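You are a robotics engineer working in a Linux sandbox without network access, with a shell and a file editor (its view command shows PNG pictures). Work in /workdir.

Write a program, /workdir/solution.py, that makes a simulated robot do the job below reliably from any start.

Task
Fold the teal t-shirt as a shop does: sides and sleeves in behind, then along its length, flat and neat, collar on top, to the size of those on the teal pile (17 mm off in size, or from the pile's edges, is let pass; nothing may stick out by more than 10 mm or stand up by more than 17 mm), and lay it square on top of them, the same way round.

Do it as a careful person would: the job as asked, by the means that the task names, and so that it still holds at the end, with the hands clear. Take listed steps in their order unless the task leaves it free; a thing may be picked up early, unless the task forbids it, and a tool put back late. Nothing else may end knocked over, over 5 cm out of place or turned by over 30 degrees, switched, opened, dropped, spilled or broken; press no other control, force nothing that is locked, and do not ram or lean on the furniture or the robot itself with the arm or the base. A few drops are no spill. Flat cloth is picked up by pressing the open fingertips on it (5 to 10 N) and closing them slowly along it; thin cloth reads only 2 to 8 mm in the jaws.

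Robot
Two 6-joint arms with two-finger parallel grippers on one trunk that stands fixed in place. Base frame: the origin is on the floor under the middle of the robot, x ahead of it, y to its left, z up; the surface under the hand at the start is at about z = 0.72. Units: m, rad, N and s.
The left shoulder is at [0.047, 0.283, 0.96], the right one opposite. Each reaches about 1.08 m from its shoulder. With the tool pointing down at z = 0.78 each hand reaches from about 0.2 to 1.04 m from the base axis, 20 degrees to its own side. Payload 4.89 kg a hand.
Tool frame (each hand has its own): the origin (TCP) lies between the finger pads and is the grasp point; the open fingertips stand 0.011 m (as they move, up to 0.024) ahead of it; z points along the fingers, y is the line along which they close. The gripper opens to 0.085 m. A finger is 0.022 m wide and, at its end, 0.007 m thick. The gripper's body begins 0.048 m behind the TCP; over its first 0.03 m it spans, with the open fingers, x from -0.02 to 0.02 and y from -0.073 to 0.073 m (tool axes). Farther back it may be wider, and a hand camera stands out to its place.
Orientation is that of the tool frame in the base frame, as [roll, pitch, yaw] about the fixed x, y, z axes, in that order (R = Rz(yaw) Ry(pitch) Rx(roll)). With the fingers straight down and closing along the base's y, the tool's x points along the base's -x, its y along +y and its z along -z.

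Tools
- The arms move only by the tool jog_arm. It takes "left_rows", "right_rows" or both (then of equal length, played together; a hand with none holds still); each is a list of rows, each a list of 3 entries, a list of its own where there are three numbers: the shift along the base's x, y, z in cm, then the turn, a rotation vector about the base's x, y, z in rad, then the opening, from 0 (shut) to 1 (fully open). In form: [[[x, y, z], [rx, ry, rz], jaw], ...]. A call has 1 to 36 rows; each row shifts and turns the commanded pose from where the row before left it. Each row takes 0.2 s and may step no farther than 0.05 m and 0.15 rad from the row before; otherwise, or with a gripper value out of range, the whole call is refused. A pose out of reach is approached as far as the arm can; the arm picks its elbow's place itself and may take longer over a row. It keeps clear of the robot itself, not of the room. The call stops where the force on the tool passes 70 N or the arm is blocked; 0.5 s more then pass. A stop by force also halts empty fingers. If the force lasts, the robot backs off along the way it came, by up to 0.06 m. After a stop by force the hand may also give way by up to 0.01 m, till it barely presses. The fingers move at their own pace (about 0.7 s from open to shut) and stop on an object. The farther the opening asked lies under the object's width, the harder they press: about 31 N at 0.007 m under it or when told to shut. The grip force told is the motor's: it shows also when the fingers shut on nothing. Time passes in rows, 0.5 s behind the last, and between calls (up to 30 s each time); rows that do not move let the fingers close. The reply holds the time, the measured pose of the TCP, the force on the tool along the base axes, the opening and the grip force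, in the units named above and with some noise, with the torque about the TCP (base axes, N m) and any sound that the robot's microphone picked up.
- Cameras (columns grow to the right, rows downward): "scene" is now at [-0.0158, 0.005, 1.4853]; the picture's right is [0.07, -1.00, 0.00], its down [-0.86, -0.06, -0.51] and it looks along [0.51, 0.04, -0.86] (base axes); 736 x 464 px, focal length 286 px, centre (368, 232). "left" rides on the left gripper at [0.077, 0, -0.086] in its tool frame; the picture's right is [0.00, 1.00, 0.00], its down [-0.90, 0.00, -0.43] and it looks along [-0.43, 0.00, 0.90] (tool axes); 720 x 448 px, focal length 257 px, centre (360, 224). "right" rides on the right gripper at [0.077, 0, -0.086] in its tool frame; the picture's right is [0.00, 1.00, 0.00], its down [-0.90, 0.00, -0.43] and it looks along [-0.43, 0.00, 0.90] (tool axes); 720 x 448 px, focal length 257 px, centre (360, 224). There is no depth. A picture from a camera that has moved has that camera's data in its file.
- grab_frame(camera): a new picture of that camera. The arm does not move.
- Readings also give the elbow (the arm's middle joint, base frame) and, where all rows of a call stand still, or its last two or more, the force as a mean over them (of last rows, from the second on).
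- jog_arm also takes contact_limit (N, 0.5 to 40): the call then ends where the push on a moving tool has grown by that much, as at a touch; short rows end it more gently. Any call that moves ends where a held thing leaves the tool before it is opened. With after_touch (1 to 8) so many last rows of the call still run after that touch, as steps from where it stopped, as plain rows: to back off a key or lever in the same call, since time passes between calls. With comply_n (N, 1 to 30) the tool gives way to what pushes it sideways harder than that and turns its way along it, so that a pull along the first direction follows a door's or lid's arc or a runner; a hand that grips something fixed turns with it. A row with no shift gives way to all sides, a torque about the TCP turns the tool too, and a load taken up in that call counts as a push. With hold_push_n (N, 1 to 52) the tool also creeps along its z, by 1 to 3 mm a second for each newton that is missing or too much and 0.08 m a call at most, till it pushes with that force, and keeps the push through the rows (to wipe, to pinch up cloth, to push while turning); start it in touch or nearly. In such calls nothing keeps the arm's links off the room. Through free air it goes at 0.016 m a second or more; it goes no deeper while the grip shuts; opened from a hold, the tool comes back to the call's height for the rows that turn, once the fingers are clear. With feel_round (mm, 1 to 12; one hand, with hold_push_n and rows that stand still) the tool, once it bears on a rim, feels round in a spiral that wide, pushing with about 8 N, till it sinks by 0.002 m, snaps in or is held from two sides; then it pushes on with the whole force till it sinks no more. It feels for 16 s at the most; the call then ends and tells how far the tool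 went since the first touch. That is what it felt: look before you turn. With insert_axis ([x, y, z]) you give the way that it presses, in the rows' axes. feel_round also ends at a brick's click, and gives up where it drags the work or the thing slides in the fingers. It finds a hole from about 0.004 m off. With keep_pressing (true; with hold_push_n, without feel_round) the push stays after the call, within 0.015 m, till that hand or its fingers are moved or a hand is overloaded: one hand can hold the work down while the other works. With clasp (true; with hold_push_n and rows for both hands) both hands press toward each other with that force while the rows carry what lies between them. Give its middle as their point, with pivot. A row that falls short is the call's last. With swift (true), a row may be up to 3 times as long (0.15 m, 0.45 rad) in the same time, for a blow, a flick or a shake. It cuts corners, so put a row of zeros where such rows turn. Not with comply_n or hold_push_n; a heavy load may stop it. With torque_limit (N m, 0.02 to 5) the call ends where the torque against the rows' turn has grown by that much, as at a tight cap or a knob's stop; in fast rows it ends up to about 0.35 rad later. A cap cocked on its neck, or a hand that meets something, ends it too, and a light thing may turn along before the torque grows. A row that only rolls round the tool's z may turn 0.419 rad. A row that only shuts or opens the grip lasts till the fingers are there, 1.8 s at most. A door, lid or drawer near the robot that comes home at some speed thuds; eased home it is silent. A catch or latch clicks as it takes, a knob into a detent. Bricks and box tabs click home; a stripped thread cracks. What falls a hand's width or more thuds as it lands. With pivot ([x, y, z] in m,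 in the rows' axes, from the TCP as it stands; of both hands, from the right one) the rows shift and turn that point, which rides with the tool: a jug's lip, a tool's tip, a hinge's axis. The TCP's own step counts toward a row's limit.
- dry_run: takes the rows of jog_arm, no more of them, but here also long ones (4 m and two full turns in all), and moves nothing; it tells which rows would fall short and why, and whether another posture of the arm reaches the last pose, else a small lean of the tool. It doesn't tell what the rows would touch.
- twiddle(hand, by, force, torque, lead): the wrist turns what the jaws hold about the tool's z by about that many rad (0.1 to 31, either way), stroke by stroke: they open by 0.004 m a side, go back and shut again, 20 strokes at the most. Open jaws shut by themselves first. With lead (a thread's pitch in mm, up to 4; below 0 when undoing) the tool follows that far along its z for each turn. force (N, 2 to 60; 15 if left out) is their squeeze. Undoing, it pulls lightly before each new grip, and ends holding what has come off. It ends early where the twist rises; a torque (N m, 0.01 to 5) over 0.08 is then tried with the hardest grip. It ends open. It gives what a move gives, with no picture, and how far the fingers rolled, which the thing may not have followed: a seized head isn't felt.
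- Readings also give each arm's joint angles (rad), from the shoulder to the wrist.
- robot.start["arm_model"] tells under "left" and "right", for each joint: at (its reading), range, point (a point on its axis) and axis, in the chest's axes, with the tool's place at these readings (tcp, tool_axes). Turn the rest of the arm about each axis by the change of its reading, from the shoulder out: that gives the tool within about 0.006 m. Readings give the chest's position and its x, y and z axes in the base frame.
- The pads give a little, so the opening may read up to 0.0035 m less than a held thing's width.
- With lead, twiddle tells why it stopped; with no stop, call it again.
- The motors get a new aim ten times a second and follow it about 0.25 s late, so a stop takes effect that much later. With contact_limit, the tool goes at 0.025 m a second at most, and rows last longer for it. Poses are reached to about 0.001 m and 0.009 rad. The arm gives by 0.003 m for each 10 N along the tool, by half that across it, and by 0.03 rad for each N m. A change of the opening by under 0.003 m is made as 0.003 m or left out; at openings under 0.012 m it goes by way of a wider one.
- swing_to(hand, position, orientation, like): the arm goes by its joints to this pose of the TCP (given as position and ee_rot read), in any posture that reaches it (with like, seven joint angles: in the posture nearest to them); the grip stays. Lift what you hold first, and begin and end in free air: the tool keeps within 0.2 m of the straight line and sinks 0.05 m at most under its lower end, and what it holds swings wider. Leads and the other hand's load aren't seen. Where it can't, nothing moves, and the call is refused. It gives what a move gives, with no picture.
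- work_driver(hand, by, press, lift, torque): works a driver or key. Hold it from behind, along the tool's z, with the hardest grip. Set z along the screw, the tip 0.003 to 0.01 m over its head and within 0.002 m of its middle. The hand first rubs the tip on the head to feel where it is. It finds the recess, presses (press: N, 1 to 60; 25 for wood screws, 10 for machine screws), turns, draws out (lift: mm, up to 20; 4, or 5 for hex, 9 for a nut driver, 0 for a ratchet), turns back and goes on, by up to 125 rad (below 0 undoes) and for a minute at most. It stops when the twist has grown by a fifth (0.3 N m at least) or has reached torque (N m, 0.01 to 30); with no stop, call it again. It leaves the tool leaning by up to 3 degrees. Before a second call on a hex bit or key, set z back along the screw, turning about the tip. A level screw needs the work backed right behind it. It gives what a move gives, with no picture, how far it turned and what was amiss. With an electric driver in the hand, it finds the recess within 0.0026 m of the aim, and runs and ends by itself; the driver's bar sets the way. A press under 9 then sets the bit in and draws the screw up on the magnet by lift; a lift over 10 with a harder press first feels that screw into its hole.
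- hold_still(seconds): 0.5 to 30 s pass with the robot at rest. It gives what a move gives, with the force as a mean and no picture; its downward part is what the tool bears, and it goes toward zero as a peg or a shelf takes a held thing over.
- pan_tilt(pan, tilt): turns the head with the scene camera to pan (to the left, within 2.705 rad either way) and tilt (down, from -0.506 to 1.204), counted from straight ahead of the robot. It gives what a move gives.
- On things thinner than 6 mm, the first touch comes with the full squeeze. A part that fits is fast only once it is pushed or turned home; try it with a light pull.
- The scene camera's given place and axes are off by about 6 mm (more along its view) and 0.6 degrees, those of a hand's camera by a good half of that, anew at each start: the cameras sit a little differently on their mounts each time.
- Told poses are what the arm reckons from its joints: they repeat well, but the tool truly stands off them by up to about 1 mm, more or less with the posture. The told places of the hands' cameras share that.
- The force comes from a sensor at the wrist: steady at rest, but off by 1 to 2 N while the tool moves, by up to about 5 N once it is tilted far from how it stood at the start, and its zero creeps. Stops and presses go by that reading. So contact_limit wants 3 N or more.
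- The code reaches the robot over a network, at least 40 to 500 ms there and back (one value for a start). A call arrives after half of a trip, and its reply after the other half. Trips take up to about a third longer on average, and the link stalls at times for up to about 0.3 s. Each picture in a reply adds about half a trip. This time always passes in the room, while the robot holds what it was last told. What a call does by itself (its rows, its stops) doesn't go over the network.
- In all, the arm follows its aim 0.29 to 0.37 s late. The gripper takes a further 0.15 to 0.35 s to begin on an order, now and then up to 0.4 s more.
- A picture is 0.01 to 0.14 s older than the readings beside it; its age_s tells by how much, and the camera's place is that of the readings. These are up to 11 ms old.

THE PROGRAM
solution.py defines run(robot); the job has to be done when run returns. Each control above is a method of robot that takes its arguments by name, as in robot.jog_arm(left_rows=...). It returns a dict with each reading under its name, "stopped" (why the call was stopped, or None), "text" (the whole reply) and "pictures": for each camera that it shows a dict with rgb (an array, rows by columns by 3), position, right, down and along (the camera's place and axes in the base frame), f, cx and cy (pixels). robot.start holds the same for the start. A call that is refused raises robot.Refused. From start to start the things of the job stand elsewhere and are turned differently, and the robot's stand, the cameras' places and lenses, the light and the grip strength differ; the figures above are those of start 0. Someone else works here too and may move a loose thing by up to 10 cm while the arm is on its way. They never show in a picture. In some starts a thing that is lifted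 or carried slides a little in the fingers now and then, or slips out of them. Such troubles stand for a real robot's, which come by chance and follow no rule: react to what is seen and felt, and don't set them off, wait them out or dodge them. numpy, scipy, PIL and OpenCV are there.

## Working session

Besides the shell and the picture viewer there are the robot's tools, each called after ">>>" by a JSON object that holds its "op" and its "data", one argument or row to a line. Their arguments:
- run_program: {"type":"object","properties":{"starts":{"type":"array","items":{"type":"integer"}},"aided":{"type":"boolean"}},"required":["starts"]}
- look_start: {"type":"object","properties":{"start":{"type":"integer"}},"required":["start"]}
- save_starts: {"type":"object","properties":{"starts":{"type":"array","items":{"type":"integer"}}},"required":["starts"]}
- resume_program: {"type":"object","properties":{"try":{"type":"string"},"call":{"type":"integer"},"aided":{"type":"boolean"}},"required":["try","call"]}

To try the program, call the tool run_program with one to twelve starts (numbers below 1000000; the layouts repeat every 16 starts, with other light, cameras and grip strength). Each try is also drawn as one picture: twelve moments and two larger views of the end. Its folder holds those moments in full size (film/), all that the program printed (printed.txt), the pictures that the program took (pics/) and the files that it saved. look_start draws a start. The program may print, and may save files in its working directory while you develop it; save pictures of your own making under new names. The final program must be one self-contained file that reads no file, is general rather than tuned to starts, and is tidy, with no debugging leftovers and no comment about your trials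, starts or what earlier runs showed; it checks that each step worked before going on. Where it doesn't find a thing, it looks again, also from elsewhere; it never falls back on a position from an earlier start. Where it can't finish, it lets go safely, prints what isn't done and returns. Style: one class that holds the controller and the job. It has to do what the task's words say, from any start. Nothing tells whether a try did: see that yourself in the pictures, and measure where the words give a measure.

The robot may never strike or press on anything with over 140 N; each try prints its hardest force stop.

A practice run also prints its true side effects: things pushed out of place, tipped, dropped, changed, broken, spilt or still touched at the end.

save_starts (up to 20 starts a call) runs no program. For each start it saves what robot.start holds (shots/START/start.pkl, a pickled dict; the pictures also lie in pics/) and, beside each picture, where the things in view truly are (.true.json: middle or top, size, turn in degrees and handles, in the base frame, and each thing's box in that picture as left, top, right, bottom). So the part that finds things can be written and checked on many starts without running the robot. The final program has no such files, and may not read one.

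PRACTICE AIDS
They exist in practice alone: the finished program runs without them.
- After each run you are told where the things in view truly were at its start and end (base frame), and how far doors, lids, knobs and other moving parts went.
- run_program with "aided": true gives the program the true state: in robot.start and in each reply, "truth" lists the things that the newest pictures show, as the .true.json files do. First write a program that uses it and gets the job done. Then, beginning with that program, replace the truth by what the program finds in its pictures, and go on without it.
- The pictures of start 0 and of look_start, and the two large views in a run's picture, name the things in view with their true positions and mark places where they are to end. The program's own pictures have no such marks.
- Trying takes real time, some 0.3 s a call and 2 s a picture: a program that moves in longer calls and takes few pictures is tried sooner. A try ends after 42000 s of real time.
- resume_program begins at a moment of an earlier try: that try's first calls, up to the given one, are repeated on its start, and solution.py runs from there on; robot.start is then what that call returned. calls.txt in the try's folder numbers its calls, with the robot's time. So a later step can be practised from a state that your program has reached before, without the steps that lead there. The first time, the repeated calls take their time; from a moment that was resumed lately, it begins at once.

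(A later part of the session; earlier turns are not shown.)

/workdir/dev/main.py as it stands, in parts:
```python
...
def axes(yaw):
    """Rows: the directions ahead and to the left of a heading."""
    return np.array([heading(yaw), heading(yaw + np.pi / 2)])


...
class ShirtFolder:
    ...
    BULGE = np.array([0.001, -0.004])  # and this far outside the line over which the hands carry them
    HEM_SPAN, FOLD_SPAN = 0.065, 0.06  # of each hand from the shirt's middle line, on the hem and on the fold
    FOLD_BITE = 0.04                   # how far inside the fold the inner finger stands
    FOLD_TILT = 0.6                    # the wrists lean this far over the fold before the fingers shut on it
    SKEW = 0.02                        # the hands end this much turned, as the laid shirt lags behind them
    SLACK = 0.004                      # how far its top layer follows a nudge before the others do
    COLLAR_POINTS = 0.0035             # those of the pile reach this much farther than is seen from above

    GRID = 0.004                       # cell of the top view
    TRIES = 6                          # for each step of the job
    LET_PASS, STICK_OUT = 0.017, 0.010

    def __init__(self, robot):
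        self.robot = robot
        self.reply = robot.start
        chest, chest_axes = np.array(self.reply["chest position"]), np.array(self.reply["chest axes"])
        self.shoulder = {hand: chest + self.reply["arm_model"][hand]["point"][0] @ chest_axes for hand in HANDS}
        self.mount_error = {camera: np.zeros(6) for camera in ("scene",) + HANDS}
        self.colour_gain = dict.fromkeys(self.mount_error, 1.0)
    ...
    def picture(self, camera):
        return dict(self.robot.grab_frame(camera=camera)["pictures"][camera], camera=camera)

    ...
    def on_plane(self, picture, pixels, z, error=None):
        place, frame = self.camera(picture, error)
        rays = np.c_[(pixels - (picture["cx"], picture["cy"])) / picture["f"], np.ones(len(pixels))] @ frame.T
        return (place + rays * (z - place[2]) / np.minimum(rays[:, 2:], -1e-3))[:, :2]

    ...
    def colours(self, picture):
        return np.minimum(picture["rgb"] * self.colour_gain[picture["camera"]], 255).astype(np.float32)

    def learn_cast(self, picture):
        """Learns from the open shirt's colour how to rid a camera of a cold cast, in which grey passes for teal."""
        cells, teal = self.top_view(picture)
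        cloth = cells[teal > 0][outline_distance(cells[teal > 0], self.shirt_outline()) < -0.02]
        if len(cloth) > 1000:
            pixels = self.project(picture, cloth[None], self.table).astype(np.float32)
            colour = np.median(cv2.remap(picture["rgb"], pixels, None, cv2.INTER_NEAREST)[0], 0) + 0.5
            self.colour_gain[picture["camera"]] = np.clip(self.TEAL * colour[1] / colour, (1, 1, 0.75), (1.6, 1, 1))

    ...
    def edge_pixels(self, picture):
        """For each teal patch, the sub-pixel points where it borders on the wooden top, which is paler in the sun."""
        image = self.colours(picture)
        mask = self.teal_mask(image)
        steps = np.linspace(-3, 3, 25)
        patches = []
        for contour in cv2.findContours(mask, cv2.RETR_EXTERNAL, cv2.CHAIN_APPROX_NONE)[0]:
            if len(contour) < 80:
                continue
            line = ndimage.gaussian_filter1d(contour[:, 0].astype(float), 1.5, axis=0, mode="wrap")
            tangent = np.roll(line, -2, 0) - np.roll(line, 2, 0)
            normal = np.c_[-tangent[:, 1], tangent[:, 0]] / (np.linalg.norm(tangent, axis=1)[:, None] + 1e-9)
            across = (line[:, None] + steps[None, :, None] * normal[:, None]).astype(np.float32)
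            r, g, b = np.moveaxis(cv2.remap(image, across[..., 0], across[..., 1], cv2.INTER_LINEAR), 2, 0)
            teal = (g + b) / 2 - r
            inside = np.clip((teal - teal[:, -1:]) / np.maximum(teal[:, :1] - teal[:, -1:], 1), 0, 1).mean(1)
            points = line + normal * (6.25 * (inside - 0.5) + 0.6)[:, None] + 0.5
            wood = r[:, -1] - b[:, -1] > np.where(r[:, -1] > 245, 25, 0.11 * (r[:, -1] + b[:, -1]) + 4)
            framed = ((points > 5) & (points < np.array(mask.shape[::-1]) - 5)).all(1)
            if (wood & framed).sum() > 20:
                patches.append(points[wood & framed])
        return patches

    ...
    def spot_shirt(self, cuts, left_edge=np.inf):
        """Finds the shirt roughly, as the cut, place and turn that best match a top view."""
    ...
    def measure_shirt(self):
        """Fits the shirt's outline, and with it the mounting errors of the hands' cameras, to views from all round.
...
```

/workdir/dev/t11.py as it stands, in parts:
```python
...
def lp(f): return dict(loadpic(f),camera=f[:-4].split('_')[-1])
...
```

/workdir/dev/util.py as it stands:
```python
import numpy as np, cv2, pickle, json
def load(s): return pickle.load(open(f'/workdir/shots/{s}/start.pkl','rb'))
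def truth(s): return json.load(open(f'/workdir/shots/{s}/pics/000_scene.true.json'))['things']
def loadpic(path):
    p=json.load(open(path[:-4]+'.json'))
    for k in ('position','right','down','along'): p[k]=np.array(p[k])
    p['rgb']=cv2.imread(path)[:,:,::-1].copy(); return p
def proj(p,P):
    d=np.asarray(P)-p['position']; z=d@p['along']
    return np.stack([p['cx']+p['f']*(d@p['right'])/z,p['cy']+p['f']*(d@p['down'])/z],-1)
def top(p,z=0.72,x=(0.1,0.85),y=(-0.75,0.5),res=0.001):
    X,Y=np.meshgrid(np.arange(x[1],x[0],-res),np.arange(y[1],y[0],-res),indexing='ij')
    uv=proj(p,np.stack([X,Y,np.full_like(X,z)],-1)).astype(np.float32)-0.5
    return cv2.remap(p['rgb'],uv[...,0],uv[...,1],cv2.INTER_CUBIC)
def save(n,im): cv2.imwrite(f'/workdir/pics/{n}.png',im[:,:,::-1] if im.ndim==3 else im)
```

```bash
cd /workdir/dev; python3 - <<'EOF'
s=open('main.py').read()
def rep(a,b):
    global s
    assert s.count(a)==1,a
    s=s.replace(a,b)
rep('''        return np.minimum(picture["rgb"] * self.colour_gain[picture["camera"]], 255).astype(np.float32)
''','''        """A picture's colours without its camera's cast; what is burnt out stays so."""
        rgb, gain = picture["rgb"], self.colour_gain[picture["camera"]]
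        return np.where(rgb > self.BURNT, rgb, np.minimum(rgb * gain, 255)).astype(np.float32)
''')
rep('''        """Learns from the open shirt's colour how to rid a camera of a cold cast, in which grey passes for teal."""''',
'''        """Learns a camera's colour cast from the open shirt, so that grey doesn't pass for teal or for wood."""''')
rep('(1, 1, 0.75), (1.6, 1, 1))','0.65, 1.6)')
rep('np.where(r[:, -1] > 245, 25,','np.where(r[:, -1] > self.BURNT, 25,')
rep('''    GRID = 0.004                       # cell of the top view
''','''    GRID = 0.004                       # cell of the top view
    BURNT = 245                        # brighter pixel values are overexposed
''')
open('main.py','w').write(s)
EOF
awk 'length>120' main.py; time OMP_NUM_THREADS=1 python3 rp.py
```

```text
90012 | 0.1 0.0 0.1 0.0 0.0 | 0.1 0.2 0.1 0.1 0.1 | 0.1 0.3 0.2 0.9 0.4
90013 | 0.0 0.1 0.1 0.8 0.0 | 0.0 0.1 0.1 0.8 0.1 | 0.3 1.1 0.3 0.5 0.7
90014 | 0.0 0.0 0.0 0.0 0.0 | 0.0 0.0 0.1 0.1 0.1 | 0.1 0.3 0.1 0.6 0.0
90015 | 0.2 0.0 0.4 0.4 1.0 | 0.2 0.1 0.3 0.4 0.9 | 0.2 0.2 0.4 0.4 1.0
90016 | 0.2 0.2 0.1 0.4 0.5  edges lie [ 7. 13. -3.  3.] mm beyond the pile's. | 0.2 0.2 0.0 0.3 0.5  edges lie [ 7. 13. -3.  3.] mm beyond the pile's. | 0.2 0.4 0.2 0.4 0.5  edges lie [ 7. 13. -3.  3.] mm beyond the pile's.
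90017 | 1.3 0.7 0.3 0.7 0.2 | 1.3 0.7 0.4 0.6 0.2 | 1.3 0.9 0.4 0.6 0.2
90018 | 0.0 0.0 0.2 0.0 0.0 | 0.0 0.0 0.2 0.0 0.2 | 0.1 0.5 0.3 0.2 0.1
90019 | 0.3 0.1 0.0 0.7 0.2 | 0.3 0.1 0.0 0.7 0.3 | 0.4 0.2 0.3 1.2 0.2
90020 | 0.1 0.1 0.4 0.1 0.2 | 0.1 0.1 0.1 0.1 0.1 | 0.2 0.2 1.0 0.6 0.3
90023 | 0.1 0.0 0.1 0.9 0.5 | 0.1 0.0 0.0 0.7 0.5 | 0.3 0.7 0.2 1.8 0.5
90025 | 0.1 0.1 0.4 0.2 0.3 | 0.1 0.1 0.5 0.2 0.2 | 0.1 0.5 0.5 0.5 0.2
90027 | 0.2 0.0 0.1 0.0 0.2 | 0.3 0.0 0.1 0.0 0.2 | 0.2 0.2 0.1 0.6 0.1
95008 | 0.2 0.1 0.3 0.2 0.1 | 0.2 0.1 0.2 0.2 0.4 | 0.3 0.2 0.2 0.3 0.5
95010 | 0.0 0.0 0.0 0.0 0.2 | 0.0 0.0 0.0 0.1 0.2 | 0.1 0.2 0.1 0.1 0.2
95011 | 0.5 0.2 0.3 0.0 0.2 | 0.5 0.2 0.3 0.0 0.3 | 0.5 0.0 0.3 0.3 0.2
95012 | 0.0 0.0 0.4 0.0 0.1 | 0.1 0.0 0.4 0.0 0.3 | 0.0 0.2 0.7 0.0 0.4
95013 | 0.0 0.2 0.2 0.7 0.7 | 0.1 0.4 0.1 0.6 0.2 | 0.1 0.1 0.9 0.3 0.2
95014 | 0.0 0.0 0.0 0.0 0.0 | 0.0 0.0 0.0 0.0 0.1 | 0.1 0.3 0.1 0.4 0.1
95015 | 0.6 0.2 0.2 0.1 0.6 | 0.4 0.2 0.1 0.2 0.8 | 0.1 0.6 0.6 0.3 0.2
95017 | 0.1 0.4 0.4 0.5 1.5 | 0.1 0.2 1.3 0.6 1.5 | 0.6 0.2 0.2 1.3 1.5
95018 | 1.6 0.8 0.2 0.0 0.0 | 1.6 0.9 0.2 0.0 0.1 | 1.5 1.1 0.3 0.1 0.1
95019 | 0.1 0.1 0.4 0.1 0.1 | 0.1 0.1 0.3 0.1 0.1 | 0.2 0.2 0.9 0.5 0.6
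95023 | 0.0 0.1 0.1 0.3 0.3 | 0.1 0.1 0.0 0.3 0.3 | 0.1 0.1 0.1 0.3 0.3
real	7m24.203s
user	14m25.640s
sys	0m5.457s
```

```bash
cd /workdir/dev; OMP_NUM_THREADS=1 python3 mock.py | cut -c1-220; cp main.py main_v11.py; cp main.py ../solution.py; cat tv4.py
```

```text
0 stage 4 moves 62 15s The shirt lies folded on the pile.
1 stage 4 moves 72 19s The shirt lies folded on the pile.
2 stage 4 moves 82 24s The shirt lies folded on the pile.
3 stage 4 moves 62 15s The shirt lies folded on the pile.
4 stage 4 moves 72 23s The shirt lies folded on the pile.
5 stage 4 moves 76 23s The shirt lies folded on the pile.
6 stage 4 moves 77 22s The shirt lies folded on the pile.
7 stage 4 moves 62 13s The shirt lies folded on the pile.
8 stage 4 moves 72 15s The shirt lies folded on the pile.
9 stage 4 moves 86 26s The shirt lies folded on the pile.
10 stage 4 moves 72 18s The shirt lies folded on the pile.
11 stage 4 moves 62 15s The shirt lies folded on the pile.
12 stage 4 moves 62 12s The shirt lies folded on the pile.
13 stage 4 moves 72 22s The shirt lies folded on the pile.
14 stage 4 moves 63 16s The shirt lies folded on the pile.
15 stage 4 moves 74 20s The shirt lies folded on the pile.
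5 stage 4 moves 109 31s fault miss 0 fault miss 1 fault miss 2 fault miss 3
The shirt lies folded on the pile.
5 stage 4 moves 94 25s fault moved 0 fault moved 1 fault moved 2 fault moved 3
The shirt lies folded on the pile.
5 stage 4 moves 116 31s fault slip 0 fault slip 1 fault slip 2 fault slip 3
The shirt lies folded on the pile.
5 stage 4 moves 84 23s fault pile 3
The shirt lies folded on the pile.
5 stage 0 moves 17 5s Not done: folding the left side in, folding the right side in, folding the shirt along its length, turning it round, laying it on the pile, setting it square with the pile's edges. Reason: no pile o
5 stage 0 moves 7 6s Not done: folding the left side in, folding the right side in, folding the shirt along its length, turning it round, laying it on the pile, setting it square with the pile's edges. Reason: no teal sh
5 stage 3 moves 111 22s fault miss 3 fault miss 3 fault miss 3 fault miss 3 fault miss 3 fault miss 3
Not done: laying it on the pile, setting it square with the pile's edges. Reason: it did not work in 6 tries.
# tv3.py runprefix cols res : last picture of unaided tries, rectified, with the true pile (red) and 10 mm round it (yellow)
from t11 import *
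pre,cols,res=sys.argv[1],int(sys.argv[2]),float(sys.argv[3]); hx,hy=0.14,0.12; ims=[]
for d in sorted(sum([glob.glob(f'/workdir/runs/{p}'+('' if 'start' in p else '*')) for p in pre.split(',')],[])):
    run=d.split('/')[-1]; F=sorted(glob.glob(d+'/pics/*.png'))[3:]
    class R: start=load(0)
    s=main.ShirtFolder(R); it=iter(F); s.move=lambda *a,**k:None; s.picture=lambda c:lp(next(it))
    s.spot_shirt([s.CUT]); assert s.measure_shirt()
    p=lp(F[-1]); shape=(int(round(2*hx/res)),int(round(2*hy/res)))
    t=truth(int(re.findall(r'start(\d+)',d)[0])%16)[1]; yaw=np.radians(t['yaw']+90)
    U,V=np.meshgrid(hx-res*np.arange(shape[0]),hy-res*np.arange(shape[1]),indexing='ij'); P=np.stack([U,V],-1)@main.axes(yaw)+t['centre'][:2]
    uv=s.project(p,P,0.774).astype(np.float32); im=cv2.remap(p['rgb'],uv[...,0],uv[...,1],cv2.INTER_CUBIC)
    k=main.ShirtFolder.teal_mask(im)>0; u,v=main.axes(yaw)@(max([s.on_plane(p,px,0.774) for px in s.edge_pixels(p)],key=len)-t['centre'][:2]).T; e=np.array([u.max()-0.1145,v.max()-0.0945,-u.min()-0.1145,-v.min()-0.0945])*1e3
    print(run,'beyond the pile: far %+.0f left %+.0f near %+.0f right %+.0f'%tuple(e),' size off %+.0f x %+.0f'%(e[0]+e[2],e[1]+e[3]))
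    g=np.median(im[k][:,1]); im=np.clip(im*(150/max(g,60)),0,255).astype(np.uint8)
    for e,c in ((0,(255,0,0)),(0.01,(255,255,0))): cv2.rectangle(im,(round((hy-0.0945-e)/res),round((hx-0.1145-e)/res)),(round((hy+0.0945+e)/res),round((hx+0.1145+e)/res)),c,1)
    cv2.putText(im,run.replace('_start',' '),(3,12),0,0.45,(0,0,0),1); ims.append(im)
while len(ims)%cols: ims.append(ims[0]*0)
save('t',np.vstack([np.hstack(ims[i:i+cols]) for i in range(0,len(ims),cols)]))
```

>>> {"op": "run_program", "data": {
  "starts": [95016,120000,120001,120002,120003,120004,120005,120006,120007,120008,120009,120010]
}}

```text
start 95016: the program ran to its end; ended at 233 s after 125 calls; force stops 0; side effects: none; picture: runs/059_start95016/film.png
truly, at the start (base frame, m): teal t-shirt middle [0.483, 0.018, 0.722], its own corners (two of the hem, then the upper outer ends) [[0.225, -0.104, 0.722], [0.286, 0.224, 0.722], [0.642, 0.245, 0.723], [0.55, -0.251, 0.723]], the middle of its top edge [0.682, -0.019, 0.722], 100% lying open; folded teal t-shirt middle [0.419, -0.368, 0.751], turned -95.0 degrees; folded teal t-shirt middle [0.417, -0.381, 0.73], turned -98.0 degrees
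truly, at the end (base frame, m): teal t-shirt middle [0.412, -0.368, 0.774], its own corners (two of the hem, then the upper outer ends) [[0.504, -0.353, 0.778], [0.5, -0.404, 0.77], [0.468, -0.32, 0.783], [0.457, -0.425, 0.776]], the middle of its top edge [0.529, -0.383, 0.763], 27% lying open; folded teal t-shirt middle [0.419, -0.368, 0.751], turned -95.0 degrees; folded teal t-shirt middle [0.417, -0.381, 0.73], turned -98.0 degrees
The shirt lies folded on the pile.

start 120000: the program ran to its end; ended at 234 s after 101 calls; force stops 0; side effects: none; picture: runs/059_start120000/film.png
truly, at the start (base frame, m): teal t-shirt middle [0.498, -0.064, 0.722], its own corners (two of the hem, then the upper outer ends) [[0.261, -0.223, 0.722], [0.273, 0.11, 0.722], [0.622, 0.184, 0.723], [0.604, -0.321, 0.723]], the middle of its top edge [0.701, -0.071, 0.722], 100% lying open; folded teal t-shirt middle [0.375, -0.444, 0.751], turned -118.0 degrees; folded teal t-shirt middle [0.368, -0.446, 0.73], turned -121.0 degrees
truly, at the end (base frame, m): teal t-shirt middle [0.369, -0.44, 0.774], its own corners (two of the hem, then the upper outer ends) [[0.462, -0.472, 0.777], [0.446, -0.517, 0.769], [0.43, -0.407, 0.776], [0.361, -0.512, 0.775]], the middle of its top edge [0.473, -0.49, 0.767], 27% lying open; folded teal t-shirt middle [0.375, -0.444, 0.751], turned -118.0 degrees; folded teal t-shirt middle [0.368, -0.446, 0.73], turned -121.0 degrees
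The shirt lies folded on the pile.

start 120001: the program ran to its end; ended at 272 s after 135 calls; force stops 0; side effects: none; picture: runs/059_start120001/film.png
truly, at the start (base frame, m): teal t-shirt middle [0.454, 0.044, 0.722], its own corners (two of the hem, then the upper outer ends) [[0.225, -0.126, 0.722], [0.22, 0.206, 0.722], [0.564, 0.298, 0.723], [0.573, -0.206, 0.723]], the middle of its top edge [0.657, 0.048, 0.722], 100% lying open; folded teal t-shirt middle [0.43, -0.378, 0.751], turned -118.0 degrees; folded teal t-shirt middle [0.423, -0.38, 0.73], turned -120.0 degrees
truly, at the end (base frame, m): teal t-shirt middle [0.423, -0.379, 0.774], its own corners (two of the hem, then the upper outer ends) [[0.536, -0.373, 0.766], [0.496, -0.458, 0.767], [0.481, -0.356, 0.777], [0.432, -0.45, 0.776]], the middle of its top edge [0.521, -0.438, 0.763], 29% lying open; folded teal t-shirt middle [0.43, -0.378, 0.751], turned -118.0 degrees; folded teal t-shirt middle [0.423, -0.38, 0.73], turned -120.0 degrees
Not done: setting it square with the pile's edges. Reason: its far, left, near and right edges lie [ 2. 10. -4.  9.] mm beyond the pile's.

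start 120002: the program ran to its end; ended at 251 s after 126 calls; force stops 0; side effects: none; picture: runs/059_start120002/film.png
truly, at the start (base frame, m): teal t-shirt middle [0.482, 0.011, 0.722], its own corners (two of the hem, then the upper outer ends) [[0.275, -0.186, 0.722], [0.23, 0.144, 0.722], [0.562, 0.276, 0.723], [0.63, -0.224, 0.723]], the middle of its top edge [0.683, 0.038, 0.722], 100% lying open; folded teal t-shirt middle [0.337, -0.272, 0.751], turned -88.0 degrees; folded teal t-shirt middle [0.336, -0.28, 0.73], turned -91.0 degrees
truly, at the end (base frame, m): teal t-shirt middle [0.332, -0.272, 0.773], its own corners (two of the hem, then the upper outer ends) [[0.429, -0.235, 0.769], [0.435, -0.3, 0.767], [0.371, -0.218, 0.778], [0.38, -0.324, 0.774]], the middle of its top edge [0.443, -0.268, 0.763], 27% lying open; folded teal t-shirt middle [0.337, -0.272, 0.751], turned -88.0 degrees; folded teal t-shirt middle [0.336, -0.28, 0.73], turned -91.0 degrees
The shirt lies folded on the pile.

start 120003: the program ran to its end; ended at 213 s after 99 calls; force stops 0; side effects: none; picture: runs/059_start120003/film.png
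truly, at the start (base frame, m): teal t-shirt middle [0.504, 0.003, 0.722], its own corners (two of the hem, then the upper outer ends) [[0.255, -0.136, 0.722], [0.293, 0.195, 0.722], [0.647, 0.241, 0.723], [0.589, -0.261, 0.723]], the middle of its top edge [0.706, -0.02, 0.722], 100% lying open; folded teal t-shirt middle [0.527, -0.438, 0.751], turned -114.0 degrees; folded teal t-shirt middle [0.521, -0.44, 0.73], turned -117.0 degrees
truly, at the end (base frame, m): teal t-shirt middle [0.518, -0.434, 0.774], its own corners (two of the hem, then the upper outer ends) [[0.615, -0.453, 0.781], [0.585, -0.498, 0.78], [0.582, -0.414, 0.782], [0.531, -0.5, 0.772]], the middle of its top edge [0.622, -0.477, 0.768], 28% lying open; folded teal t-shirt middle [0.527, -0.438, 0.751], turned -114.0 degrees; folded teal t-shirt middle [0.521, -0.44, 0.73], turned -117.0 degrees
The shirt lies folded on the pile.

start 120004: the program ran to its end; ended at 266 s after 123 calls; force stops 0; side effects: none; picture: runs/059_start120004/film.png
truly, at the start (base frame, m): teal t-shirt middle [0.452, 0.02, 0.722], its own corners (two of the hem, then the upper outer ends) [[0.241, -0.173, 0.722], [0.203, 0.158, 0.722], [0.537, 0.284, 0.723], [0.596, -0.218, 0.723]], the middle of its top edge [0.653, 0.043, 0.722], 100% lying open; folded teal t-shirt middle [0.375, -0.397, 0.751], turned -87.0 degrees; folded teal t-shirt middle [0.375, -0.404, 0.73], turned -90.0 degrees
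truly, at the end (base frame, m): teal t-shirt middle [0.377, -0.396, 0.774], its own corners (two of the hem, then the upper outer ends) [[0.471, -0.352, 0.769], [0.471, -0.419, 0.77], [0.421, -0.341, 0.783], [0.425, -0.447, 0.78]], the middle of its top edge [0.491, -0.39, 0.758], 28% lying open; folded teal t-shirt middle [0.375, -0.397, 0.751], turned -87.0 degrees; folded teal t-shirt middle [0.375, -0.404, 0.73], turned -90.0 degrees
The shirt lies folded on the pile.

start 120005: the program ran to its end; ended at 257 s after 119 calls; force stops 0; side effects: none; picture: runs/059_start120005/film.png
truly, at the start (base frame, m): teal t-shirt middle [0.422, 0.018, 0.722], its own corners (two of the hem, then the upper outer ends) [[0.193, -0.151, 0.722], [0.189, 0.182, 0.722], [0.534, 0.272, 0.723], [0.54, -0.233, 0.723]], the middle of its top edge [0.625, 0.02, 0.722], 100% lying open; folded teal t-shirt middle [0.5, -0.449, 0.751], turned -85.0 degrees; folded teal t-shirt middle [0.502, -0.455, 0.73], turned -88.0 degrees
truly, at the end (base frame, m): teal t-shirt middle [0.499, -0.45, 0.774], its own corners (two of the hem, then the upper outer ends) [[0.596, -0.393, 0.771], [0.595, -0.474, 0.773], [0.544, -0.397, 0.782], [0.549, -0.491, 0.776]], the middle of its top edge [0.612, -0.44, 0.762], 28% lying open; folded teal t-shirt middle [0.5, -0.449, 0.751], turned -85.0 degrees; folded teal t-shirt middle [0.502, -0.455, 0.73], turned -88.0 degrees
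The shirt lies folded on the pile.

start 120006: the program ran to its end; ended at 234 s after 124 calls; force stops 0; side effects: none; picture: runs/059_start120006/film.png
truly, at the start (base frame, m): teal t-shirt middle [0.472, 0.02, 0.722], its own corners (two of the hem, then the upper outer ends) [[0.217, -0.107, 0.722], [0.27, 0.222, 0.722], [0.626, 0.25, 0.723], [0.545, -0.248, 0.723]], the middle of its top edge [0.672, -0.013, 0.722], 100% lying open; folded teal t-shirt middle [0.394, -0.455, 0.751], turned -86.0 degrees; folded teal t-shirt middle [0.396, -0.461, 0.73], turned -88.0 degrees
truly, at the end (base frame, m): teal t-shirt middle [0.386, -0.455, 0.773], its own corners (two of the hem, then the upper outer ends) [[0.478, -0.41, 0.773], [0.494, -0.485, 0.767], [0.425, -0.4, 0.781], [0.425, -0.509, 0.777]], the middle of its top edge [0.497, -0.446, 0.766], 27% lying open; folded teal t-shirt middle [0.394, -0.455, 0.751], turned -86.0 degrees; folded teal t-shirt middle [0.396, -0.461, 0.73], turned -88.0 degrees
The shirt lies folded on the pile.

start 120007: the program ran to its end; ended at 225 s after 104 calls; force stops 0; side effects: none; picture: runs/059_start120007/film.png
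truly, at the start (base frame, m): teal t-shirt middle [0.477, 0.01, 0.722], its own corners (two of the hem, then the upper outer ends) [[0.238, -0.146, 0.722], [0.254, 0.187, 0.722], [0.604, 0.256, 0.723], [0.58, -0.248, 0.723]], the middle of its top edge [0.68, 0.0, 0.722], 100% lying open; folded teal t-shirt middle [0.462, -0.446, 0.751], turned -97.0 degrees; folded teal t-shirt middle [0.46, -0.46, 0.73], turned -99.0 degrees
truly, at the end (base frame, m): teal t-shirt middle [0.455, -0.443, 0.773], its own corners (two of the hem, then the upper outer ends) [[0.564, -0.429, 0.766], [0.542, -0.481, 0.781], [0.493, -0.39, 0.782], [0.489, -0.502, 0.773]], the middle of its top edge [0.563, -0.453, 0.764], 26% lying open; folded teal t-shirt middle [0.462, -0.446, 0.751], turned -97.0 degrees; folded teal t-shirt middle [0.46, -0.46, 0.73], turned -99.0 degrees
The shirt lies folded on the pile.

start 120008: the program ran to its end; ended at 240 s after 125 calls; force stops 0; side effects: none; picture: runs/059_start120008/film.png
truly, at the start (base frame, m): teal t-shirt middle [0.483, 0.018, 0.722], its own corners (two of the hem, then the upper outer ends) [[0.225, -0.104, 0.722], [0.286, 0.224, 0.722], [0.642, 0.245, 0.723], [0.55, -0.251, 0.723]], the middle of its top edge [0.682, -0.019, 0.722], 100% lying open; folded teal t-shirt middle [0.419, -0.368, 0.751], turned -95.0 degrees; folded teal t-shirt middle [0.417, -0.381, 0.73], turned -98.0 degrees
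truly, at the end (base frame, m): teal t-shirt middle [0.407, -0.366, 0.775], its own corners (two of the hem, then the upper outer ends) [[0.504, -0.346, 0.766], [0.497, -0.405, 0.766], [0.457, -0.317, 0.781], [0.446, -0.425, 0.78]], the middle of its top edge [0.521, -0.377, 0.763], 27% lying open; folded teal t-shirt middle [0.419, -0.368, 0.751], turned -95.0 degrees; folded teal t-shirt middle [0.417, -0.381, 0.73], turned -98.0 degrees
The shirt lies folded on the pile.

start 120009: the program ran to its end; ended at 289 s after 149 calls; force stops 0; side effects: none; picture: runs/059_start120009/film.png
truly, at the start (base frame, m): teal t-shirt middle [0.434, -0.13, 0.722], its own corners (two of the hem, then the upper outer ends) [[0.24, -0.339, 0.722], [0.174, -0.012, 0.722], [0.497, 0.14, 0.723], [0.596, -0.355, 0.723]], the middle of its top edge [0.633, -0.09, 0.722], 100% lying open; folded teal t-shirt middle [0.36, -0.528, 0.751], turned -62.0 degrees; folded teal t-shirt middle [0.363, -0.539, 0.73], turned -65.0 degrees
truly, at the end (base frame, m): teal t-shirt middle [0.35, -0.532, 0.775], its own corners (two of the hem, then the upper outer ends) [[0.423, -0.475, 0.766], [0.442, -0.516, 0.766], [0.362, -0.472, 0.779], [0.417, -0.561, 0.775]], the middle of its top edge [0.458, -0.482, 0.763], 27% lying open; folded teal t-shirt middle [0.36, -0.528, 0.751], turned -62.0 degrees; folded teal t-shirt middle [0.363, -0.539, 0.73], turned -65.0 degrees
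The shirt lies folded on the pile.

start 120010: the program ran to its end; ended at 281 s after 125 calls; force stops 0; side effects: none; picture: runs/059_start120010/film.png
truly, at the start (base frame, m): teal t-shirt middle [0.502, -0.118, 0.722], its own corners (two of the hem, then the upper outer ends) [[0.235, -0.218, 0.722], [0.322, 0.104, 0.722], [0.679, 0.096, 0.723], [0.546, -0.391, 0.723]], the middle of its top edge [0.698, -0.171, 0.722], 100% lying open; folded teal t-shirt middle [0.427, -0.501, 0.751], turned -97.0 degrees; folded teal t-shirt middle [0.424, -0.516, 0.73], turned -100.0 degrees
truly, at the end (base frame, m): teal t-shirt middle [0.42, -0.498, 0.773], its own corners (two of the hem, then the upper outer ends) [[0.522, -0.484, 0.769], [0.52, -0.543, 0.768], [0.469, -0.448, 0.78], [0.448, -0.55, 0.773]], the middle of its top edge [0.53, -0.508, 0.763], 26% lying open; folded teal t-shirt middle [0.427, -0.501, 0.751], turned -97.0 degrees; folded teal t-shirt middle [0.424, -0.516, 0.73], turned -100.0 degrees
The shirt lies folded on the pile.
```

```bash
cd /workdir/dev; sed -i 's/teal_mask(im)/teal_mask(im.astype(np.float32))/' tv3.py tv4.py; python3 tv4.py 059 4 0.0008
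```

```text
059_start120000 beyond the pile: far +1 left -2 near -5 right -5  size off -4 x -7
059_start120001 beyond the pile: far +2 left +9 near -5 right +9  size off -3 x +18
059_start120002 beyond the pile: far +1 left +2 near -1 right +4  size off +0 x +6
059_start120003 beyond the pile: far -3 left +2 near +2 right +5  size off -1 x +7
059_start120004 beyond the pile: far +5 left +4 near -7 right +4  size off -2 x +8
059_start120005 beyond the pile: far +3 left +3 near -5 right +8  size off -2 x +11
059_start120006 beyond the pile: far -0 left +4 near +1 right +3  size off +1 x +7
059_start120007 beyond the pile: far +4 left +4 near -2 right -7  size off +2 x -3
059_start120008 beyond the pile: far -4 left +2 near +6 right +4  size off +1 x +6
059_start120009 beyond the pile: far +3 left -3 near +4 right -4  size off +7 x -6
059_start120010 beyond the pile: far +2 left +5 near -1 right -1  size off +1 x +3
059_start95016 beyond the pile: far +4 left -1 near -0 right +7  size off +4 x +6
```

View /workdir/pics/t.png

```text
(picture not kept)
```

```bash
cd /workdir/dev; cat st.py; python3 st.py 059_start120001; ls -t ../pics | head -2
```

```text
# st.py runs : the stages of unaided tries, rectified
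from t11 import *
rows=[]
for d in sorted(sum([glob.glob(f'/workdir/runs/{p}*') for p in sys.argv[1:]],[])):
    F=sorted(glob.glob(d+'/pics/*.png'))[3:]
    class R: start=load(0)
    s=main.ShirtFolder(R); it=iter(F); s.move=lambda *a,**k:None; s.picture=lambda c:lp(next(it))
    s.spot_shirt([s.CUT]); assert s.measure_shirt()
    L=[i for i,f in enumerate(F) if 'left' in f]; t=truth(int(d.split('start')[-1])%16)[1]; py=np.radians(t['yaw']+90)
    ims=[]; txt=[]
    for i,z,yaw in ((L[-4]-1,0.725,0),(L[-3]+2,0.728,0),(L[-2]-1,0.728,np.pi),(L[-1]+2,0.774,py),(len(F)-1,0.774,py)):
        p=lp(F[i]); B=[s.fit_box(s.on_plane(p,px,z),yaw) for px in s.edge_pixels(p)]; mid=s.on_plane(p,np.array([[360,180.]]),z)[0]
        b=min([b for b in B if b and b.width>0.1],key=lambda b:np.linalg.norm(b.centre-mid)); c,yaw=b.centre+main.heading(b.yaw)*(b.length/2-0.1145),b.yaw
        u,v=main.axes(yaw)@(b.edge-c).T; txt.append('%3.0f/%3.0f x %3.0f'%(np.ptp(v[u>0.04])*1e3,np.ptp(v[(u<-0.06)&(u>-0.11)])*1e3,b.length*1e3))
        if z>0.75: c,yaw=t['centre'][:2],py
        res,hx,hy=0.001,0.14,0.125; U,V=np.meshgrid(hx-res*np.arange(280),hy-res*np.arange(250),indexing='ij')
        uv=s.project(p,np.stack([U,V],-1)@main.axes(yaw)+c,z).astype(np.float32); im=cv2.remap(p['rgb'],uv[...,0],uv[...,1],cv2.INTER_CUBIC)
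        cv2.rectangle(im,(30,25),(220,255),(255,0,0),1); cv2.putText(im,d[-5:],(3,12),0,0.45,(0,0,0),1); ims.append(im)
    print(d[-14:],' | '.join(txt)); rows.append(np.hstack(ims))
save('t',np.vstack(rows[:4]))
59_start120001 178/173 x 450 | 182/179 x 224 | 183/176 x 223 | 199/178 x 229 | 207/178 x 227
t.png
m.png
```

View /workdir/pics/t.png

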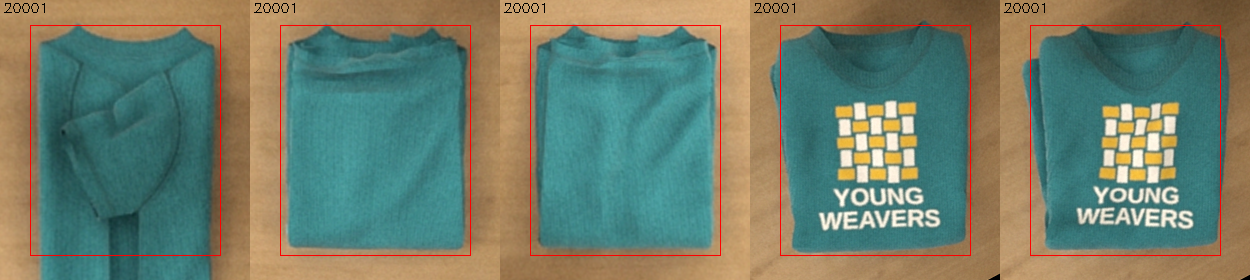

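```bash
cd /workdir/dev; cat > nd.py <<'EOF'
from t11 import *
def one(d):
  try:
    F=sorted(glob.glob(d+'/pics/*.png'))[3:]
    class R: start=load(0)
    L=[i for i,f in enumerate(F) if 'left' in f]; G=F[L[-1]+2:]
    s=main.ShirtFolder(R); it=iter(F); s.move=lambda *a,**k:None; s.picture=lambda c:lp(next(it))
    s.spot_shirt([s.CUT]); assert s.measure_shirt()
    t=truth(int(d.split('start')[-1])%16)[1]; yaw=np.radians(t['yaw']+90); E=[]
    for f in G:
        p=lp(f); u,v=main.axes(yaw)@(max([s.on_plane(p,px,0.774) for px in s.edge_pixels(p)],key=len)-t['centre'][:2]).T
        E.append(np.array([u.max()-0.1145,v.max()-0.0945,-u.min()-0.1145,-v.min()-0.0945])*1e3)
    return d.split('/')[-1],E
  except Exception as e: return d,[]
from multiprocessing import Pool
ds=[d for d in sorted(glob.glob('/workdir/runs/0[456]*')) if int(d.split('start')[-1])>=20000]
with Pool(4) as p: O=p.map(one,ds)
pickle.dump(O,open('nd.pkl','wb'))
for n,E in O:
    if len(E)>1 and max(E[0][1],E[0][3])>5.5: print(n,' -> '.join('%+3.0f %+3.0f %+3.0f %+3.0f'%tuple(e) for e in E))
A=np.array([E[0] for n,E in O if E]); B=np.array([E[-1] for n,E in O if E]); print(len(A)); print('first',A.mean(0).round(1),A.std(0).round(1)); print('last',B.mean(0).round(1),B.std(0).round(1))
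A=A[-35:];B=B[-35:]; print('first',A.mean(0).round(1),A.std(0).round(1)); print('last',B.mean(0).round(1),B.std(0).round(1)); print('width first',np.sort(A[:,1]+A[:,3]).round())
EOF
OMP_NUM_THREADS=1 python3 nd.py
```

```text
042_start31012  +9  +6  -5  +8 ->  +4  +3  -3  +5
042_start31014  +2  +8  +5  -5 ->  +3  +6  +4  -3
042_start47010  +1 +14  +6  -2 ->  +4 +11  +4  +6
045_start52008  +6 +10  -5  -3 ->  +2  +4  -3  +2
045_start52011  +2 +10  +1  +1 ->  +2  +8  +1  +2
045_start52013  -1  +9  +6  +3 ->  -1  +5  +5  +6
047_start68005  +3  +6  +1  +2 ->  +2  +4  +0  +4
047_start68006  -1  -5  +7  +8 ->  -2  -0  +6  +4
047_start73014  +6  +6  -5  -2 ->  +2  +6  -3  -4
047_start73015  +0  -5  +3 +10 ->  +2  +3  +1  +3
047_start73017 +370 +379 -151 -196 -> +397 +358 -191 -186
055_start81008  +6  +7  -4  +2 ->  +2  +5  -1  +1 ->  +2  +3  -1  +1
055_start81010  +1  -5  +2 +10 ->  +0  -0  +1  +7
055_start81012  -1 +12  +4  +1 ->  +0 +14  +4  +6
055_start81013  -3  +6  +0  -0 ->  -5  +4  -1  +1
055_start81016  -2 +12  +1  +1 ->  -2  +9  +2  +4 ->  -2  +8  +2  +5
057_start90017  -1 +16  +3 -10 ->  -4  +5  +2  +2
057_start90018  +1  +7  -2  +1 ->  +2  +1  -3  +6
057_start90023  +1 +10  +8  +3 ->  +3  +7  +7  +6
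058_start95012  +1 +10  +0 -10 ->  +0  +4  -1  -6
058_start95013  -1  -4  -1 +10 ->  +1  -2  -1  +7
058_start95015  -7  +7 +10  -5 ->  -3  +6  +6  -4
058_start95017  -1 +13  -3  -8 ->  -0  +6  -4  +1
058_start95018  -0  +9  -1  -9 ->  -1  -1  -1  -2
058_start95023  -1  +8  +8  -3 ->  +0  +1  +6  +2
059_start120001  +3 +11  -2  -1 ->  +4 +11  -3  +4 ->  +2  +9  -5  +9
059_start120002  +1  +7  -1  +0 ->  +1  +2  -1  +4
83
first [ 4.5  7.7 -0.1 -1. ] [40.6 41.3 17.3 22.1]
last [ 4.7  6.6 -0.8 -0.1] [43.5 39.  21.4 21. ]
first [0.9 4.  0.2 0.3] [4.4 5.  4.7 5.2]
last [ 0.8  2.4 -0.   1.8] [4.  3.5 4.3 4.4]
width first [-7. -6. -6. -2. -2. -2. -1. -0.  0.  0.  1.  2.  2.  3.  4.  4.  5.  5.
  6.  6.  7.  7.  7.  7.  7.  7.  8.  8.  9.  9.  9. 10. 11. 13. 16.]
```

```bash
cd /workdir/dev; for v in 6 7 8 9 10; do echo v$v $(grep -E "^    (SKEW|TUCK|STRETCH|FOLD_TILT)" main_v$v.py | cut -d'#' -f1 | tr -s ' '); done; cat > nd2.py <<'EOF'
from t11 import *
def one(d):
  try:
    F=sorted(glob.glob(d+'/pics/*.png'))[3:]
    class R: start=load(0)
    L=[i for i,f in enumerate(F) if 'left' in f]; f=F[L[-1]+2]
    s=main.ShirtFolder(R); it=iter(F); s.move=lambda *a,**k:None; s.picture=lambda c:lp(next(it))
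    s.spot_shirt([s.CUT]); assert s.measure_shirt()
    k=int(d.split('start')[-1]); t=truth(k%16)[1]; yaw=np.radians(t['yaw']+90)
    p=lp(f); u,v=main.axes(yaw)@(max([s.on_plane(p,px,0.774) for px in s.edge_pixels(p)],key=len)-t['centre'][:2]).T*1e3
    far,near=u>30,(u<-40)&(u>-100)
    return [int(d.split('/')[-1][:3]),k,k%16,t['yaw']+90,*t['centre'][:2],u.max()-114.5,v.max()-94.5,-u.min()-114.5,-v.min()-94.5,(v[far].max()+v[far].min())/2,(v[near].max()+v[near].min())/2]
  except Exception as e: return None
from multiprocessing import Pool
ds=[d for d in sorted(glob.glob('/workdir/runs/0[456]*')) if int(d.split('start')[-1])>=20000]
with Pool(4) as p: A=np.array([o for o in p.map(one,ds) if o and abs(o[6])<50])
np.save('nd2.npy',A)
for r in np.unique(A[:,0]): B=A[A[:,0]==r]; print(int(r),len(B),'far left near right | mid far, mid near',B[:,6:].mean(0).round(1),B[:,6:].std(0).round(1))
B=A[A[:,0]>=55]
for l in range(16): C=B[B[:,2]==l]; print(l,C[0,3:6],'mid far',C[:,10].round(),'mid near',C[:,11].round(),'along',((C[:,6]-C[:,8])/2).round())
for name,B in (('all',A),('55+',B)):
  for o in range(0,6): print(name,len(B),'aim right by',o,'over 10:',((B[:,7]-o>10).sum(),(B[:,9]+o>10).sum()),'over 8:',((B[:,7]-o>8).sum(),(B[:,9]+o>8).sum()))
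EOF
OMP_NUM_THREADS=1 python3 nd2.py | sed 's/np.int64//g'
```

```text
v6 TUCK = np.array([0.009, 0.0035]) SKEW, STRETCH = 0.02, 0.003
v7 TUCK = np.array([0.009, 0.004]) SKEW, STRETCH = 0.02, 0.003
v8 TUCK = np.array([0.013, 0.004]) FOLD_TILT = 0.6 SKEW, STRETCH = 0.02, 0.003
v9 TUCK = np.array([0.013, 0.004]) FOLD_TILT = 0.6 SKEW, STRETCH = 0.02, 0.003
v10 TUCK = np.array([0.013, 0.004]) FOLD_TILT = 0.6 SKEW = 0.02
42 12 far left near right | mid far, mid near [-1.2  3.2  3.3  1.9  0.8 -1.5] [3.7 4.7 3.3 4.5 3.7 2.1]
45 12 far left near right | mid far, mid near [ 0.2  1.9  2.4  2.6 -0.4 -0.7] [2.9 5.8 3.8 3.3 4.3 1.9]
47 11 far left near right | mid far, mid near [ 0.6  1.5  2.1  2.5 -0.5 -0.2] [3.  4.2 3.5 5.2 3.8 2.5]
55 12 far left near right | mid far, mid near [-1.5  3.7  3.5  1.9  0.9 -0. ] [4.2 5.2 6.  5.3 3.5 2.4]
57 12 far left near right | mid far, mid near [ 0.8  4.4  1.3  2.2  1.1 -0.1] [3.3 5.9 4.4 4.3 4.5 2.3]
58 11 far left near right | mid far, mid near [-0.8  4.6  0.6 -2.8  3.7  0.7] [5.5 5.1 5.3 5.7 5.1 2.1]
59 12 far left near right | mid far, mid near [ 2.4  3.  -1.3  1.3  0.8  0.2] [3.8 3.7 4.  4.3 2.8 2. ]
0 [-28.      0.375  -0.444] mid far [3. 3. 3. 1.] mid near [2. 1. 1. 4.] along [5. 5. 2. 3.]
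1 [-28.      0.43   -0.378] mid far [ 1. 13.  6.] mid near [-1.  5. -2.] along [-1. -2.  3.]
2 [ 2.     0.337 -0.272] mid far [-7.  3. -3.  3.] mid near [-3.  1. -0.  1.] along [-1.  2.  3.  1.]
3 [-24.      0.527  -0.438] mid far [-2.  1.  1. -1.] mid near [-2. -0. -0. -1.] along [  5.  -5. -11.  -3.]
4 [ 3.     0.375 -0.397] mid far [ 6.  1. 10.  0.] mid near [ 3.  0.  3. -0.] along [-3.  2.  0.  6.]
5 [ 5.     0.5   -0.449] mid far [ 3. -7. -2.] mid near [ 2. -4. -1.] along [-2. -0.  4.]
6 [ 4.     0.394 -0.455] mid far [1. 2. 1.] mid near [-3. -2. -1.] along [-2.  6. -1.]
7 [-7.     0.462 -0.446] mid far [-3.  3.  6.  5.] mid near [-2. -1.  2.  3.] along [-3. -3. -9.  8.]
8 [-5.     0.419 -0.368] mid far [ 5. -1. -4.] mid near [ 1. -1. -2.] along [-2. -5.  2.]
9 [28.     0.36  -0.528] mid far [ 2.  2. 10.  1.] mid near [4. 0. 4. 3.] along [-14.  -5.   1.  -1.]
10 [-7.     0.427 -0.501] mid far [0. 9. 2.] mid near [-1.  3.  1.] along [-5.  0.  5.]
11 [-2.     0.469 -0.328] mid far [ 2. -4.  4.] mid near [-0. -0. -0.] along [-6. -3.  5.]
12 [-29.      0.459  -0.457] mid far [-2.] mid near [-1.] along [-1.]
13 [-21.      0.404  -0.307] mid far [-3.] mid near [-1.] along [2.]
14 [ 4.     0.502 -0.411] mid far [-1.] mid near [-5.] along [5.]
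15 [-23.      0.466  -0.547] mid far [-4.  5.] mid near [-2.  1.] along [ 2. -5.]
all 82 aim right by 0 over 10: ((8), (2)) over 8: ((14), (6))
all 82 aim right by 1 over 10: ((6), (5)) over 8: ((12), (14))
all 82 aim right by 2 over 10: ((4), (6)) over 8: ((8), (16))
all 82 aim right by 3 over 10: ((2), (14)) over 8: ((6), (22))
all 82 aim right by 4 over 10: ((1), (16)) over 8: ((4), (26))
all 82 aim right by 5 over 10: ((1), (22)) over 8: ((2), (30))
55+ 47 aim right by 0 over 10: ((7), (2)) over 8: ((10), (3))
55+ 47 aim right by 1 over 10: ((5), (3)) over 8: ((9), (6))
55+ 47 aim right by 2 over 10: ((3), (3)) over 8: ((7), (7))
55+ 47 aim right by 3 over 10: ((1), (6)) over 8: ((5), (10))
55+ 47 aim right by 4 over 10: ((1), (7)) over 8: ((3), (12))
55+ 47 aim right by 5 over 10: ((1), (10)) over 8: ((1), (15))
```

```bash
cd /workdir/dev; sed -i 's/^    SKEW = 0.02 /    SKEW = 0.01 /' main.py; diff main.py main_v11.py; cp main.py main_v12.py; cp main.py ../solution.py; python3 -c "print(130000%16)"
```

```text
91c91
<     SKEW = 0.01                        # the hands end this much turned, as the laid shirt lags behind them
---
>     SKEW = 0.02                        # the hands end this much turned, as the laid shirt lags behind them
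0
```

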